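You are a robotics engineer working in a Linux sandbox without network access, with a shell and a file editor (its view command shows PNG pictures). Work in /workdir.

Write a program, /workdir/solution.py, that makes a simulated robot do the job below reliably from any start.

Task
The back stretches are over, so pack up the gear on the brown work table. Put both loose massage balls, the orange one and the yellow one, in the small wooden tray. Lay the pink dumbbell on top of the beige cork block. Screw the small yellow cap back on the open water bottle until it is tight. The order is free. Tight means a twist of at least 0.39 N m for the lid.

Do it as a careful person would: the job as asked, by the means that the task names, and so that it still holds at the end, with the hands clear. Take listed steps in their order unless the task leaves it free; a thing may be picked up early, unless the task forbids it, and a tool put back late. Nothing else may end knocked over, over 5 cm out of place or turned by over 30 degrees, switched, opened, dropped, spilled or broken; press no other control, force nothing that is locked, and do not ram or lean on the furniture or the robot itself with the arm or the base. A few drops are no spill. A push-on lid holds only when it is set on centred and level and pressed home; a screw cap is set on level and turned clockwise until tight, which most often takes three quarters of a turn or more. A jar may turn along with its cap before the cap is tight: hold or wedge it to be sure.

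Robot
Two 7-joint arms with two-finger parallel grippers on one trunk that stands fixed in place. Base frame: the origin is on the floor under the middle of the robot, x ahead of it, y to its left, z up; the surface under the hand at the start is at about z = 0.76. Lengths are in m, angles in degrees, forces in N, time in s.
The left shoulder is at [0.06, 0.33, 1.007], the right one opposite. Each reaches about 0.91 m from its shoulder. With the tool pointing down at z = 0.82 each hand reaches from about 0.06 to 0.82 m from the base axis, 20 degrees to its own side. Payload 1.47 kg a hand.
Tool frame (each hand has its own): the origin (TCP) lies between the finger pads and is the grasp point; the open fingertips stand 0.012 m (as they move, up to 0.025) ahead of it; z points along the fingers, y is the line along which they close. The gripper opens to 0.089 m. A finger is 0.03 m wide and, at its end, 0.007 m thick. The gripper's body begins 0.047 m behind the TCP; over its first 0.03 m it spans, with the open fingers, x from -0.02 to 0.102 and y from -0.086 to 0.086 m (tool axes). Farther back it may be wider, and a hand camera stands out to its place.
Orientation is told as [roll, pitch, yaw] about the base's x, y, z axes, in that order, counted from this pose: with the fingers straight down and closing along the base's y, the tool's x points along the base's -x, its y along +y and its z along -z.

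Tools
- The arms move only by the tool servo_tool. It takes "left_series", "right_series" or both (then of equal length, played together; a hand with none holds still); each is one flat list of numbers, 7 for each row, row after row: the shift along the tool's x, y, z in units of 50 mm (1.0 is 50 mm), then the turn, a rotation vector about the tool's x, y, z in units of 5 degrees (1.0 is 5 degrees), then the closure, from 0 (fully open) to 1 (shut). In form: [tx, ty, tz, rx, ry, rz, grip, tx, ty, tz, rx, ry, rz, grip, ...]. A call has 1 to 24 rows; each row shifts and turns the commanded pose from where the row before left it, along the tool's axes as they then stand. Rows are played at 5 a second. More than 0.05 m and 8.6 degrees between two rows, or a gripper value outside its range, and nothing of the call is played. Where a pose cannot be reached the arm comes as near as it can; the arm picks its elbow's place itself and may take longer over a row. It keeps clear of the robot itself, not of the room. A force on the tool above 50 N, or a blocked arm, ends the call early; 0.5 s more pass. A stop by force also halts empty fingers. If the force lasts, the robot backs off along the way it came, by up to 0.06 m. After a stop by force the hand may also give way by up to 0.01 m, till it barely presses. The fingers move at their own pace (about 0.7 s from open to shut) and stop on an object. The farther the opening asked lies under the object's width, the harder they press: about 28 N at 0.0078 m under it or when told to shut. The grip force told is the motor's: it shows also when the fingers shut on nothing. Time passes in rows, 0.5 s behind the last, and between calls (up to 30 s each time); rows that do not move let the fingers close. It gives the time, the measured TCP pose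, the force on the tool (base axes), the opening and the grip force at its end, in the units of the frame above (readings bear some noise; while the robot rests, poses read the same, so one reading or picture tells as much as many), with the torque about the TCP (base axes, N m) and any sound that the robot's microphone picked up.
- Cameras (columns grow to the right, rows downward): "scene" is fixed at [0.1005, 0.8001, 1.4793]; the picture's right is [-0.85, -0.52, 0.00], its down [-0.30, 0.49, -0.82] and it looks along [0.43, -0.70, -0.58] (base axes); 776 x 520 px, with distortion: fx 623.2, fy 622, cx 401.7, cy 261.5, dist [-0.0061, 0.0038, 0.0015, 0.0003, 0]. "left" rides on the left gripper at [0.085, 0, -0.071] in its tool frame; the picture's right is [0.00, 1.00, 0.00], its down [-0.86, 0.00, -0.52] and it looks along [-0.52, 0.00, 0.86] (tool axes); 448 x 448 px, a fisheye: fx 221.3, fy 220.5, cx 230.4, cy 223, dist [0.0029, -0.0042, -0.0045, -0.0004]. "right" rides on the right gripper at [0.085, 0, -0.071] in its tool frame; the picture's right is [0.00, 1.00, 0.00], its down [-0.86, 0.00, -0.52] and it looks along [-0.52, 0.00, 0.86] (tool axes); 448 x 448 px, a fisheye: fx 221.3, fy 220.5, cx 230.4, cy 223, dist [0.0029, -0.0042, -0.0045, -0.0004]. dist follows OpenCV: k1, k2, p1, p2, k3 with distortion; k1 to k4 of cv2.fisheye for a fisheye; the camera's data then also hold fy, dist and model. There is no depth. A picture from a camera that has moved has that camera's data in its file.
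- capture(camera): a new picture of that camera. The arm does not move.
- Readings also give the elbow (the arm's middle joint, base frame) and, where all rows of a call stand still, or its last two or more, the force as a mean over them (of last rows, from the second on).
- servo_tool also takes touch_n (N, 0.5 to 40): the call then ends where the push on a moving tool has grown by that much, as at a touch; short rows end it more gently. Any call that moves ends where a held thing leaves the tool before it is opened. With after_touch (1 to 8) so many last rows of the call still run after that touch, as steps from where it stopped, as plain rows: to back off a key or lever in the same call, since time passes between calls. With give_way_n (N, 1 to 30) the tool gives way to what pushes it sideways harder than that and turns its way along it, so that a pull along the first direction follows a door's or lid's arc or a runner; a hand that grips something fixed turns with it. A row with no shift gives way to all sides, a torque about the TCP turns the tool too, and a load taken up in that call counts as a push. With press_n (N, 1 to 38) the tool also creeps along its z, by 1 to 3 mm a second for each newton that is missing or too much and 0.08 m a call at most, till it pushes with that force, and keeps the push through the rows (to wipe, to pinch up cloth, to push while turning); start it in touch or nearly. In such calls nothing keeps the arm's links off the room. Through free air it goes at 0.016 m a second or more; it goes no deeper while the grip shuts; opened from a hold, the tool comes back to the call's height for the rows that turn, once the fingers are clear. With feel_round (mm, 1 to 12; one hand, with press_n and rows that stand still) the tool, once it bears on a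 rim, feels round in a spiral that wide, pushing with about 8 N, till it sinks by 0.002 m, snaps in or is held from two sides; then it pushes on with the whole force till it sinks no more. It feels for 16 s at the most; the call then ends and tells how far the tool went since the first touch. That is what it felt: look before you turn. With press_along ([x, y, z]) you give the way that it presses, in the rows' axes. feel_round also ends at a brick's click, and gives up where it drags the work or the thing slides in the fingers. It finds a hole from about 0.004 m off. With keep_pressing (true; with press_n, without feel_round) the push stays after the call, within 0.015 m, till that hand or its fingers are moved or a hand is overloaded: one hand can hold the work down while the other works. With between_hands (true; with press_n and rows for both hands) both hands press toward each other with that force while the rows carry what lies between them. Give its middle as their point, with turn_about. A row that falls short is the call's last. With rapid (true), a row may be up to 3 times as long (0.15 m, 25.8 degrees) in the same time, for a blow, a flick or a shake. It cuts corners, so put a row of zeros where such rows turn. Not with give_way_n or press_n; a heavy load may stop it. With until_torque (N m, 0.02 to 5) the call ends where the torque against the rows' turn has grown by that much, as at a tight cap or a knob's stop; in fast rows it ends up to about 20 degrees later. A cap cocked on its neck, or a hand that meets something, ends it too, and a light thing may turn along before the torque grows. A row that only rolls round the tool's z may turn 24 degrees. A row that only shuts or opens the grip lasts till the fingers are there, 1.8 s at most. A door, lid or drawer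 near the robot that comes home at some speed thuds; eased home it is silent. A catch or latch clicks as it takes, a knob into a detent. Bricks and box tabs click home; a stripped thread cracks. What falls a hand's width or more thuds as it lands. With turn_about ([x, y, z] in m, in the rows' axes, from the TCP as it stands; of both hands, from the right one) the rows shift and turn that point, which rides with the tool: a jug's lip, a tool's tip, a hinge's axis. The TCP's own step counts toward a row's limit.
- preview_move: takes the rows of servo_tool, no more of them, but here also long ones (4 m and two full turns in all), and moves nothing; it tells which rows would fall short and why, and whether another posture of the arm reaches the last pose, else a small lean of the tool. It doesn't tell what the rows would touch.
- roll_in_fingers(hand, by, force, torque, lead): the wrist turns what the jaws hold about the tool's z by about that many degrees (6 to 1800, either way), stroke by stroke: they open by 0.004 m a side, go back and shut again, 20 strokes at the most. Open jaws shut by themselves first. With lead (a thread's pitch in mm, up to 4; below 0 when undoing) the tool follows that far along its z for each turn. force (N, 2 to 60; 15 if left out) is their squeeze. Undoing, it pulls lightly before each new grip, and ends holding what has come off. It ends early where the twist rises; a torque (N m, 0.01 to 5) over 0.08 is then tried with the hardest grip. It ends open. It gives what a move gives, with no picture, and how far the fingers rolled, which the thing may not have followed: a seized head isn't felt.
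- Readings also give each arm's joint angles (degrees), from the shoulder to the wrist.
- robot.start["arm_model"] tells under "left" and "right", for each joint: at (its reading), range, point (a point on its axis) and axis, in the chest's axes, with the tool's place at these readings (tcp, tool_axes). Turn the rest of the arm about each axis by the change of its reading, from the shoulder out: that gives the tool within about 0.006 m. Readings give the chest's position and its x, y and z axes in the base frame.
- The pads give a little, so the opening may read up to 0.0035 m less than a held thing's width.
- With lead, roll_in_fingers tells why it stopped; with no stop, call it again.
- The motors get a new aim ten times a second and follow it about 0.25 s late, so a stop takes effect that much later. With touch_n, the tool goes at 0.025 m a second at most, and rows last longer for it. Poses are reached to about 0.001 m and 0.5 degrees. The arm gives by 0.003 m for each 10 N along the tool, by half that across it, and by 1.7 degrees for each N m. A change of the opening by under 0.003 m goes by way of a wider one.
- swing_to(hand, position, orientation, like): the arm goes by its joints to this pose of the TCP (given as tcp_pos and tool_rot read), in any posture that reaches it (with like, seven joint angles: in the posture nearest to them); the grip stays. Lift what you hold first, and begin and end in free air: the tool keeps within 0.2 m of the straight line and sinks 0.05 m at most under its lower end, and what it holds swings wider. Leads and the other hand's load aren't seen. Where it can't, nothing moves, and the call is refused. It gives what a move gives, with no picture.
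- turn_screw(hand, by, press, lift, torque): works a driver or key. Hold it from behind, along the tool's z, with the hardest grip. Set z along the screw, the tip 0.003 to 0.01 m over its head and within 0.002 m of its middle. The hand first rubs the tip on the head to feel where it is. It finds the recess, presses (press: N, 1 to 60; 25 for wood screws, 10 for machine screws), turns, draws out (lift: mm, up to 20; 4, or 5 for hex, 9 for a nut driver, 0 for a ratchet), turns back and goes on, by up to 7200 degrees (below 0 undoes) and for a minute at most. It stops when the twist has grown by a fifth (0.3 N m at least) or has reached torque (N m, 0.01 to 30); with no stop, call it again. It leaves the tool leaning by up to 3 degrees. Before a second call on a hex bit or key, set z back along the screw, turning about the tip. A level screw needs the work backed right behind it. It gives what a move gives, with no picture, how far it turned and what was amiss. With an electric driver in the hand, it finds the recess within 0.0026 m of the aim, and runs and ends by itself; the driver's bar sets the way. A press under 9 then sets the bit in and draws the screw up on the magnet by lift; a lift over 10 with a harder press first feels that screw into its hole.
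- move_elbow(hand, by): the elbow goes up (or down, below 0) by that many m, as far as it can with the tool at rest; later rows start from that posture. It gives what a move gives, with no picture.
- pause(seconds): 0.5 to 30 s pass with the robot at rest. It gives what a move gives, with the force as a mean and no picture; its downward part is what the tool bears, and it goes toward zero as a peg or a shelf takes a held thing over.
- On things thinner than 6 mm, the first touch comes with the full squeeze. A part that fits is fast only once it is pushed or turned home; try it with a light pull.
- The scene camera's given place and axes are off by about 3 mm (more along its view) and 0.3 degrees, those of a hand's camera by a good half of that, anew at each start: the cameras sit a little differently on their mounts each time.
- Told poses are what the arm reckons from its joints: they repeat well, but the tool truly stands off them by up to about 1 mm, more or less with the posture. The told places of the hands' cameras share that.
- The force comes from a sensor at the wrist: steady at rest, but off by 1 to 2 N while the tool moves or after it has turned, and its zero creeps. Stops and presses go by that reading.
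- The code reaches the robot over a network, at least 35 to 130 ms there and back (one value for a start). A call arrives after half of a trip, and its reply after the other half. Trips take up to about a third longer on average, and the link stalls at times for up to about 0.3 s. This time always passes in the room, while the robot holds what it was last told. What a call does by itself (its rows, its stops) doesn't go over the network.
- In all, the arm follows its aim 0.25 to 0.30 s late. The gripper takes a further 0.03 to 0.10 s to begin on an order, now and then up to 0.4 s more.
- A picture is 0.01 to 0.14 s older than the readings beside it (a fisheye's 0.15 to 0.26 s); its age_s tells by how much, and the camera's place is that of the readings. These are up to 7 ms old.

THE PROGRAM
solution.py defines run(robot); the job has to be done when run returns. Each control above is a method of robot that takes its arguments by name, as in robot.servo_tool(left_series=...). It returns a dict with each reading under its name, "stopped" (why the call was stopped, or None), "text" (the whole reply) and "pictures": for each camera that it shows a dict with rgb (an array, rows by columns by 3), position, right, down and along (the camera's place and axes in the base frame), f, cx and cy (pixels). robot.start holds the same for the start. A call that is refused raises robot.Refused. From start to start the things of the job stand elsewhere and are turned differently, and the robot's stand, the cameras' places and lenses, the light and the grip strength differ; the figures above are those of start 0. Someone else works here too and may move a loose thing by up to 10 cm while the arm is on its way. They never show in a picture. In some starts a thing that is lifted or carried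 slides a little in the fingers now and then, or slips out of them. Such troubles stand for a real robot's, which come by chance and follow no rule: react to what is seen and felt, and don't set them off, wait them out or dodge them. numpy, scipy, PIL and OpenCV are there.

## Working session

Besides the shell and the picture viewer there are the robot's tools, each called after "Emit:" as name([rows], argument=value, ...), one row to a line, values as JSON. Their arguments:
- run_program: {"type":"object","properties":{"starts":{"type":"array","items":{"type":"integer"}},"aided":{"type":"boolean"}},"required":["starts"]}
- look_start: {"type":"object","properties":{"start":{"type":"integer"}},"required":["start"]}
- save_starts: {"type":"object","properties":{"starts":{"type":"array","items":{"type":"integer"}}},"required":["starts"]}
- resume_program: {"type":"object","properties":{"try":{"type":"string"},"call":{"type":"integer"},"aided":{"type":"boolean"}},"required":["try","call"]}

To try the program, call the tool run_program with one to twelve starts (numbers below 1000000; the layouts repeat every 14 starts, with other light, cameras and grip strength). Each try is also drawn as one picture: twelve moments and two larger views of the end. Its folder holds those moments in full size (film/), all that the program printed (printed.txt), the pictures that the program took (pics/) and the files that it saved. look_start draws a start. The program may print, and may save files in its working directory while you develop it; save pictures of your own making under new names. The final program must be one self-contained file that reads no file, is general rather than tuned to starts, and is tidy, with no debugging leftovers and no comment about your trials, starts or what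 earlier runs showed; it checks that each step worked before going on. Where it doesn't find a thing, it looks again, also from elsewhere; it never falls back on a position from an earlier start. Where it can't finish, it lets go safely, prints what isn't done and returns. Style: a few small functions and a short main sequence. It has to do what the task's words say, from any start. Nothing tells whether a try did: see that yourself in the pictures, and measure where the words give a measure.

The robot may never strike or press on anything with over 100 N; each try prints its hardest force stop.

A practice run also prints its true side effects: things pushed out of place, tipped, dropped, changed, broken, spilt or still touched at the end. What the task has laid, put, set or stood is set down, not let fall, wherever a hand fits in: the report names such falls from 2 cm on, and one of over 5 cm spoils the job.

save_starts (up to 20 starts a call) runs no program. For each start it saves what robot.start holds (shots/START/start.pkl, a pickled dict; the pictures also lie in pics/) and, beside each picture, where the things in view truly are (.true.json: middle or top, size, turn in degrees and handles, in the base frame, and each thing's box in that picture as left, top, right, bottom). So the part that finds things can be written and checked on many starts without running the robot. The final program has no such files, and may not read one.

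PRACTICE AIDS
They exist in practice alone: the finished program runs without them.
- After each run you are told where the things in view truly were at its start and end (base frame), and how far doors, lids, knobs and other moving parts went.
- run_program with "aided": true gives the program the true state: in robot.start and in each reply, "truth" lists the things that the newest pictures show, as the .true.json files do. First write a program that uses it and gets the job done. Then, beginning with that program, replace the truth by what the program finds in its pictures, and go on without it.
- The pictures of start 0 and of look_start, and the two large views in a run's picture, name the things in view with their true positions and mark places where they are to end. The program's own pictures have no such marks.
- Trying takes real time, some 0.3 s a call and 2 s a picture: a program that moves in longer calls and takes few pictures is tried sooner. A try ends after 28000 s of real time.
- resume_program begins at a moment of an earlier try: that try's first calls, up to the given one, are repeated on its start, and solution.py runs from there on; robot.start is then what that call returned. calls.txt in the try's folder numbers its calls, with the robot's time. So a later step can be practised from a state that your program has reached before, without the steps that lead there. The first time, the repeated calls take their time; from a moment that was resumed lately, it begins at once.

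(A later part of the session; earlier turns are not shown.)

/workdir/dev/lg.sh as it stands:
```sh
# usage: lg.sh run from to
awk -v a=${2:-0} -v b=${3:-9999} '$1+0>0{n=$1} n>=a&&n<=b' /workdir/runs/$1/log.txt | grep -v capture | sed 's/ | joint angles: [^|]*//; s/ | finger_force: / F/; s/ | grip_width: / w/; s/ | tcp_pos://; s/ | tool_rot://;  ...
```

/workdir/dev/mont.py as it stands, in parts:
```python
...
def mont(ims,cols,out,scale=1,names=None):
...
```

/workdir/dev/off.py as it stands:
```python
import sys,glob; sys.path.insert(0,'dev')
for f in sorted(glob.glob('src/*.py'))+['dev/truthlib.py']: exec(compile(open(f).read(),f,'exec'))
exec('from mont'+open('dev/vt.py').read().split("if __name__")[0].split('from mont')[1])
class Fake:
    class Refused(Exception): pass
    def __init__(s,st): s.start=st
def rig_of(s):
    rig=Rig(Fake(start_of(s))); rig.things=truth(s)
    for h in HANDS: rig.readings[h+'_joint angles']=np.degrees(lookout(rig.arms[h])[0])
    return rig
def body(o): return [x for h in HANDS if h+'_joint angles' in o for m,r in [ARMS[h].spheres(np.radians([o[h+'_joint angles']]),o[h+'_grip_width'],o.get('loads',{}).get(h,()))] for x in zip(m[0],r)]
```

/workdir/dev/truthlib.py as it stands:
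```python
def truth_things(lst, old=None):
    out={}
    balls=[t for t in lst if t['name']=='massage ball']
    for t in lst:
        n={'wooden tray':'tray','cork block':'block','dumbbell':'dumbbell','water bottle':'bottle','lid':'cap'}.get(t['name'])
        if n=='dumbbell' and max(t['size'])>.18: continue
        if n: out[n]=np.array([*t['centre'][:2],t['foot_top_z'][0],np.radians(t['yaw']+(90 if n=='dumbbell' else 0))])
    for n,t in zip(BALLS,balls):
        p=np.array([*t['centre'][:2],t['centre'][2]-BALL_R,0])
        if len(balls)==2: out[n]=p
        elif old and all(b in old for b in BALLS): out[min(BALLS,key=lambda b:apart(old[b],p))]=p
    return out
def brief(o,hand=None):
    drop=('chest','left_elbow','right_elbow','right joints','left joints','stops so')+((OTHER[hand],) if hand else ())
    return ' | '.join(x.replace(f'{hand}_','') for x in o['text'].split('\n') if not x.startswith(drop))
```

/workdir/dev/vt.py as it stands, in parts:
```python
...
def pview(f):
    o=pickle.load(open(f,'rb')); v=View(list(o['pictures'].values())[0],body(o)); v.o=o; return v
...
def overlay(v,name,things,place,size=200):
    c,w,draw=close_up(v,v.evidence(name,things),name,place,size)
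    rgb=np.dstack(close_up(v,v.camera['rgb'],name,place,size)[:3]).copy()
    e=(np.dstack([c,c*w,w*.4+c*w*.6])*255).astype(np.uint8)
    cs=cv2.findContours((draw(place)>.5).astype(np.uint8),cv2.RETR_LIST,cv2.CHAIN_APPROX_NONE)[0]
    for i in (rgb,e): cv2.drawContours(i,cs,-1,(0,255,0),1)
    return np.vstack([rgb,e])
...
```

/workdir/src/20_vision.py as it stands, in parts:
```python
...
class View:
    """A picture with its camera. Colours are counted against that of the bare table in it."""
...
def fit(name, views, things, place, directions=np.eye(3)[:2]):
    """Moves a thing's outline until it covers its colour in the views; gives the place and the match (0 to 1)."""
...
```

Emit:
run_program(starts=[1,11], aided=true)

```text
start 1: the program ran to its end; ended at 489 s after 317 calls; force stops 0; side effects: water bottle/cap is still touched; picture: runs/013_start1/film.png
truly, at the start (base frame, m): massage ball middle [0.543, -0.137, 0.791], turned 10.0 degrees; wooden tray middle [0.822, -0.168, 0.774], turned -60.0 degrees; massage ball middle [0.444, -0.289, 0.791], turned 7.0 degrees; dumbbell middle [0.806, 0.277, 0.785], turned -94.0 degrees; cork block middle [0.51, 0.219, 0.798], turned -45.0 degrees; water bottle middle [0.406, -0.105, 0.866], turned 35.0 degrees; lid middle [0.52, -0.27, 0.766], turned -90.0 degrees
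truly, at the end (base frame, m): massage ball middle [0.838, -0.204, 0.797], turned 12.0 degrees; wooden tray middle [0.82, -0.177, 0.774], turned -58.0 degrees; massage ball middle [0.808, -0.142, 0.797], turned -52.0 degrees; dumbbell middle [0.806, 0.277, 0.785], turned -94.0 degrees; cork block middle [0.51, 0.219, 0.798], turned -45.0 degrees; water bottle middle [0.406, -0.106, 0.866], turned 34.0 degrees; lid middle [0.412, -0.108, 1.018], turned -5.0 degrees; timer dial middle [0.453, -0.478, 0.843], turned to 0.0 degrees (shut 0.0, open 240.0); timer start button middle [0.383, -0.478, 0.83], slid to -0.0 (shut 0.0, open 0.002); hold timer middle [0.42, -0.48, 0.795], turned 180.0 degrees
truly, parts that move: timer dial turns from 0 (shut) to 240 (open) degrees: 0 at the start, 0 to 0 on the way, 0 at the end; timer start button slides from 0 (shut) to 2 (open) mm: -0 at the start, -0 to -0 on the way, -0 at the end; massager power button slides from 0 (shut) to 2 (open) mm: -0 at the start, -0 to -0 on the way, -0 at the end; right massage head turns from 0 (shut) to 360 (open) degrees: 0 at the start, 0 to 0 on the way, 0 at the end; left massage head turns from 0 (shut) to 360 (open) degrees: -0 at the start, -0 to -0 on the way, -0 at the end
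Trouble with the cap: the cap is not to be seen over the neck
Trouble with the cap: the cap is not to be seen over the neck
Trouble with the cap: the cap is not to be seen over the neck
Trouble with the cap: the cap is not to be seen over the neck
Trouble with the cap: the cap is not to be seen over the neck
Not done: orange ball, yellow ball, cap, dumbbell

start 11: the program ran to its end; ended at 151 s after 102 calls; force stops 0; side effects: massage ball is still touched; picture: runs/013_start11/film.png
truly, at the start (base frame, m): massage ball middle [0.517, -0.077, 0.791], turned -166.0 degrees; wooden tray middle [0.898, -0.049, 0.774], turned 161.0 degrees; massage ball middle [0.495, -0.291, 0.791], turned -96.0 degrees; dumbbell middle [0.684, -0.073, 0.785], turned -127.0 degrees; cork block middle [0.523, 0.098, 0.798], turned 169.0 degrees; water bottle middle [0.591, -0.341, 0.866], turned 46.0 degrees; timer start button middle [0.383, -0.428, 0.83], slid to -0.0 (shut 0.0, open 0.002); timer dial middle [0.453, -0.428, 0.843], turned to 0.0 degrees (shut 0.0, open 240.0); lid middle [0.52, -0.22, 0.766], turned -90.0 degrees
truly, at the end (base frame, m): massage ball middle [0.897, -0.053, 0.85], turned 179.0 degrees; wooden tray middle [0.867, -0.04, 0.774], turned 160.0 degrees; massage ball middle [0.495, -0.291, 0.791], turned -96.0 degrees; dumbbell middle [0.684, -0.073, 0.785], turned -127.0 degrees; cork block middle [0.523, 0.098, 0.798], turned 169.0 degrees; water bottle middle [0.591, -0.341, 0.866], turned 46.0 degrees; dumbbell middle [0.92, 0.08, 0.792], turned -87.0 degrees; rolled exercise mat middle [1.087, 0.1, 0.816], turned -90.0 degrees; foam roller middle [1.08, -0.32, 0.925], turned -90.0 degrees; lid middle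 [0.52, -0.22, 0.766], turned -90.0 degrees
truly, parts that move: timer start button slides from 0 (shut) to 2 (open) mm: -0 at the start, -0 to -0 on the way, -0 at the end; timer dial turns from 0 (shut) to 240 (open) degrees: 0 at the start, 0 to 0 on the way, 0 at the end; left massage head turns from 0 (shut) to 360 (open) degrees: -0 at the start, -0 to -0 on the way, -0 at the end; massager power button slides from 0 (shut) to 2 (open) mm: -0 at the start, -0 to -0 on the way, -0 at the end; right massage head turns from 0 (shut) to 360 (open) degrees: 0 at the start, 0 to 0 on the way, 0 at the end
Trouble with the orange ball: the tray is not where it was
Trouble with the orange ball: the tray is not where it was
Trouble with the orange ball: the tray is not where it was
Trouble with the orange ball: the tray is not where it was
Not done: orange ball, yellow ball, cap, dumbbell
```

```bash
cd /workdir; sh dev/lg.sh 013_start1 27 100 | grep -v swing_to| sed 's/| mean force: [^]]*\]//; s/; the commanded pose.*//' | cut -c1-200; echo;  sh dev/lg.sh 013_start11 17 45 | grep 'FIT\|PRINT'; grep capture runs/013_start11/log.txt | sed -n '6,11p' | tr '\n' ' ';  grep capture runs/013_start1/log.txt | sed -n '6,22p' | tr '\n' ' '
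```

```text
27 sv right {'touch_n': 4} 3 @43.1 [0.8406,-0.1993,0.8024] [-0.3,30.0,-164.8] f [-0.1,0.0,0.4] t [0.02,0.0,0.01] w0.0624 F26.5| stopped in row 3 (right hand): TOUCH
28 sv right 2 @44.3 [0.8411,-0.1999,0.8024] [-0.3,30.0,-164.8] f [-0.4,0.1,-0.1]  t [0.02,-0.05,0.0] w0.0711 F0.2
29 sv right 4 @45.7 [0.8229,-0.2047,0.8692] [-0.3,30.0,-164.8] f [0.1,0.0,-0.2] t [0.01,0.0,0.01] w0.0711 F0.0
 FIT orange ball [ 0.8439 -0.2018 0.7669 0.0009] 0.85 err [1.9 1.2 1.4] 0.0
 FIT tray [ 0.8262 -0.1731 0.76 2.0865] 0.65 err [1.2 1.9 0. ] 0.5
34 sv right 2 @52.8 [0.4201,-0.3993,1.16] [0.0,25.7,-168.5] f [0.1,0.1,-0.3]  t [0.0,0.0,-0.01] w0.0888 F0.1
 FIT yellow ball [ 0.4465 -0.2887 0.76 0. ] 0.9 err [2.5 0.3 0.5] 0.0
38 sv right {'touch_n': 4} 2 @57.6 [0.4458,-0.2892,0.8314] [0.1,-0.3,-179.9] f [0.1,0.1,0.1] t [-0.01,0.01,-0.01] w0.0888 F0.0
 FIT yellow ball [ 0.4464 -0.289 0.76 0. ] 0.91 err [2.4 0. 0.5] 0.0
41 sv right {'touch_n': 4} 2 @60.7 [0.4462,-0.2889,0.796] [-0.1,0.0,179.6] f [-0.1,0.3,0.0] t [-0.03,0.0,0.01] w0.0888 F0.0
42 sv right 2 @62.1 [0.4461,-0.2889,0.7965] [-0.2,0.0,179.6] f [0.0,0.2,-0.1]  t [-0.03,-0.01,0.02] w0.0627 F26.1
43 sv right 18 @66.7 [0.8023,-0.1437,0.8652] [-17.8,0.2,119.9] f [0.0,0.1,-1.6] t [0.0,0.0,0.0] w0.0627 F26.7
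 FIT tray [ 0.8255 -0.1754 0.76 2.0863] 0.69 err [ 0.5 -0.4 0. ] 0.5
46 sv right {'touch_n': 4} 3 @71.0 [0.8014,-0.148,0.8136] [-17.8,-0.2,119.4] f [0.5,0.0,0.5] t [-0.05,0.05,0.0] w0.0627 F26.9| stopped in row 3 (right hand): TOUCH
47 sv right 2 @72.2 [0.8004,-0.1488,0.8137] [-18.3,-0.2,119.4] f [0.4,0.0,0.1]  t [0.01,0.04,0.01] w0.0711 F0.1
48 sv right 4 @73.7 [0.7912,-0.1538,0.8823] [-18.0,-0.1,119.4] f [0.5,-0.1,0.4] t [0.0,0.06,0.02] w0.0711 F0.1
 FIT yellow ball [ 0.8087 -0.1501 0.7773 -1.0518] 0.83 err [ 0.7 -8.1 11.8] -0.0
 FIT tray [ 0.8215 -0.1764 0.76 2.1322] 0.51 err [1.5 0.6 0. ] 0.2
53 sv right 2 @84.3 [0.4201,-0.3996,1.1601] [0.2,26.0,-168.5] f [0.0,0.2,0.2]  t [-0.04,0.0,-0.02] w0.0525 F0.1
 FIT cap [ 0.5224 -0.2688 0.76 0. ] 0.89 err [2.4 1.2 0. ] -0.0
57 sv right {'touch_n': 4} 2 @89.2 [0.5224,-0.2686,0.8212] [0.1,-0.1,-165.1] f [0.0,0.1,-0.1] t [-0.03,0.0,0.0] w0.0525 F0.0
 FIT cap [ 0.5225 -0.2693 0.76 0. ] 0.88 err [2.5 0.7 0. ] -0.0
60 sv right {'touch_n': 4} 2 @92.4 [0.5223,-0.2689,0.7869] [-0.1,0.3,-164.6] f [0.2,0.0,0.0] t [0.01,0.03,-0.01] w0.0525 F0.0
61 sv right 2 @94.0 [0.5222,-0.2689,0.787] [-0.1,0.3,-164.6] f [-0.1,-0.3,0.2]  t [0.06,-0.01,0.0] w0.0312 F26.8
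62 sv right 18 @100.4 [0.4126,-0.1048,1.0384] [-0.1,0.5,-81.3] f [0.2,-0.1,0.1] t [0.01,0.03,-0.01] w0.0312 F27.2
 FIT bottle [ 0.4052 -0.1017 0.76 0. ] 0.5 err [-0.8 3.3 0. ] -0.0
65 sv left 2 @104.4 [0.4198,0.4002,1.1597] [0.1,26.0,168.5] f [-0.6,-1.6,1.2]  t [0.27,-0.03,0.0] w0.0888 F0.0
 FIT bottle [ 0.4051 -0.1016 0.76 0. ] 0.5 err [-0.9 3.4 0. ] -0.0
70 sv left 8 @112.0 [0.4041,-0.0972,0.8802] [-5.0,88.2,93.6] f [-0.9,0.4,2.6] t [0.43,0.0,-0.03] w0.0888 F0.0
71 sv left 2 @113.2 [0.4042,-0.0971,0.8803] [-5.2,88.2,93.4] f [-0.5,0.3,2.7]  t [0.46,0.01,-0.09] w0.0699 F0.0
72 sv left 2 @114.9 [0.4046,-0.0969,0.8806] [-3.9,88.4,94.7] f [-0.4,0.7,2.7]  t [0.42,0.03,-0.07] w0.0609 F26.7
 FIT cap [ 0.415 -0.1041 1.0115 1.7227] 0.12 err [ 2. 3.9 -0.5] -0.0
 FIT cap [ 0.4149 -0.1041 1.0115 1.7227] 0.12 err [ 1.9 3.9 -0.5] -0.0
 FIT cap [ 0.4124 -0.1045 1.0114 1.7227] 0.78 err [-0.6 3.5 -0.6] -0.0
 FIT cap [ 0.4124 -0.1045 1.0114 1.7227] 0.78 err [-0.6 3.5 -0.6] -0.0
 FIT bottle [ 0.4078 -0.1013 0.7605 0. ] 0.52 err [1.8 4.7 0.5] -0.0
 FIT bottle [ 0.408 -0.1012 0.7605 0. ] 0.52 err [2. 4.8 0.5] -0.0
 FIT bottle [ 0.4044 -0.1024 0.7604 0. ] 0.56 err [-1.6 3.6 0.4] -0.0
 FIT bottle [ 0.4044 -0.1024 0.7604 0. ] 0.57 err [-1.6 3.6 0.4] -0.0
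PRINT Trouble with the cap: the cap is not to be seen over the neck
78 sv left 2 @120.0 [0.4044,-0.0973,0.8801] [0.5,88.2,99.1] f [-0.7,0.3,2.6]  t [0.44,0.01,-0.07] w0.0696 F0.1
79 sv left 4 @121.5 [0.3939,-0.028,0.8823] [1.4,88.2,100.1] f [-0.6,0.4,2.6] t [0.43,0.0,-0.08] w0.0696 F0.1
 FIND orange ball [ 0.8394 -0.1998 0.76 0. ] 0.74 err [ 1.4 4.2 -5.5] 0.0
 FIND yellow ball [ 0.8092 -0.1348 0.76 0. ] 0.78 err [ 1.2 7.2 -5.5] 0.0
 FIND dumbbell [ 0.8092 0.2824 0.76 -0.0749] 0.74 err [3.2 5.4 0. ] -0.3
 FIND bottle [ 0.4111 -0.1042 0.76 0. ] 0.36 err [5.1 0.8 0. ] -0.0
 FIND block [0.514 0.225 0.76 2.3644] 0.85 err [4. 6. 0.] 0.5
 FIND tray [0.2948 0.3336 0.76 1.647 ] 0.49 err [-525.2 510.6 0. ] -27.6
 FIND orange ball [ 0.8401 -0.1998 0.76 0. ] 0.75 err [ 2.1 4.2 -5.5] 0.0
 FIND yellow ball [ 0.8098 -0.1346 0.76 0. ] 0.79 err [ 1.8 7.4 -5.5] 0.0
 FIND dumbbell [ 0.8094 0.2824 0.76 -0.0729] 0.77 err [3.4 5.4 0. ] -0.2
 FIND bottle [ 0.4114 -0.1039 0.76 0. ] 0.41 err [5.4 1.1 0. ] -0.0
 FIND block [0.5136 0.2257 0.76 2.365 ] 0.87 err [3.6 6.7 0. ] 0.5
 FIND tray [0.2935 0.3186 0.76 1.639 ] 0.47 err [-526.5 495.6 0. ] -28.1

 FIT tray [ 0.9009 -0.0501 0.76 2.8128] 0.85 err [ 2.9 -1.1 0. ] 0.2
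 FIT tray [ 0.8694 -0.041 0.76 2.7895] 0.86 err [ 2.4 -1. 0. ] -0.2
 FIT orange ball [ 0.5198 -0.0773 0.76 0. ] 0.89 err [ 2.8 -0.3 0.5] 0.0
 FIT orange ball [ 0.5198 -0.0773 0.76 0. ] 0.88 err [ 2.8 -0.3 0.5] 0.0
 FIT tray [ 0.8703 -0.0378 0.76 2.5554] 0.38 err [3.3 2.2 0. ] -13.6
PRINT Trouble with the orange ball: the tray is not where it was
19 capture right 24 capture right 30 capture right 33 capture right 38 capture right 41 capture right 18 capture right 21 capture right 26 capture right 31 capture right 37 capture right 40 capture right 45 capture right 50 capture right 56 capture right 59 capture right 64 capture right 69 capture right 74 capture left 76 capture right 83 capture right 86 capture left 89 capture left 
```

```bash
cd /workdir; cat > dev/ov2.py <<'E'
# usage: ov2.py run/pNNN:name[:n] ...
exec(open('dev/off.py').read())
ims=[];names=[]
for a in sys.argv[1:]:
    f,n,*r=a.split(':'); n={'o':'orange ball','y':'yellow ball'}.get(n,n)
    v=pview(f'runs/{f}.pkl'); o=v.o
    if r: v=View(v.camera,[])
    th=dict(o['things']); p,m=fit(n,[v],th,o['T'].get(n,th.get(n)))
    ims.append(np.hstack([cv2.resize(v.camera['rgb'],(400,400)),overlay(v,n,th,p)])); names.append(f'{a} {m:.2f}')
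mont(ims,3,'dev/m.png',1,names)
E
python3 dev/ov2.py 013_start1/p026:tray 013_start1/p045:tray 013_start1/p050:tray 013_start11/p038:tray 013_start1/p074:cap:n 013_start1/p076:bottle:n
```

```text
(no output)
```

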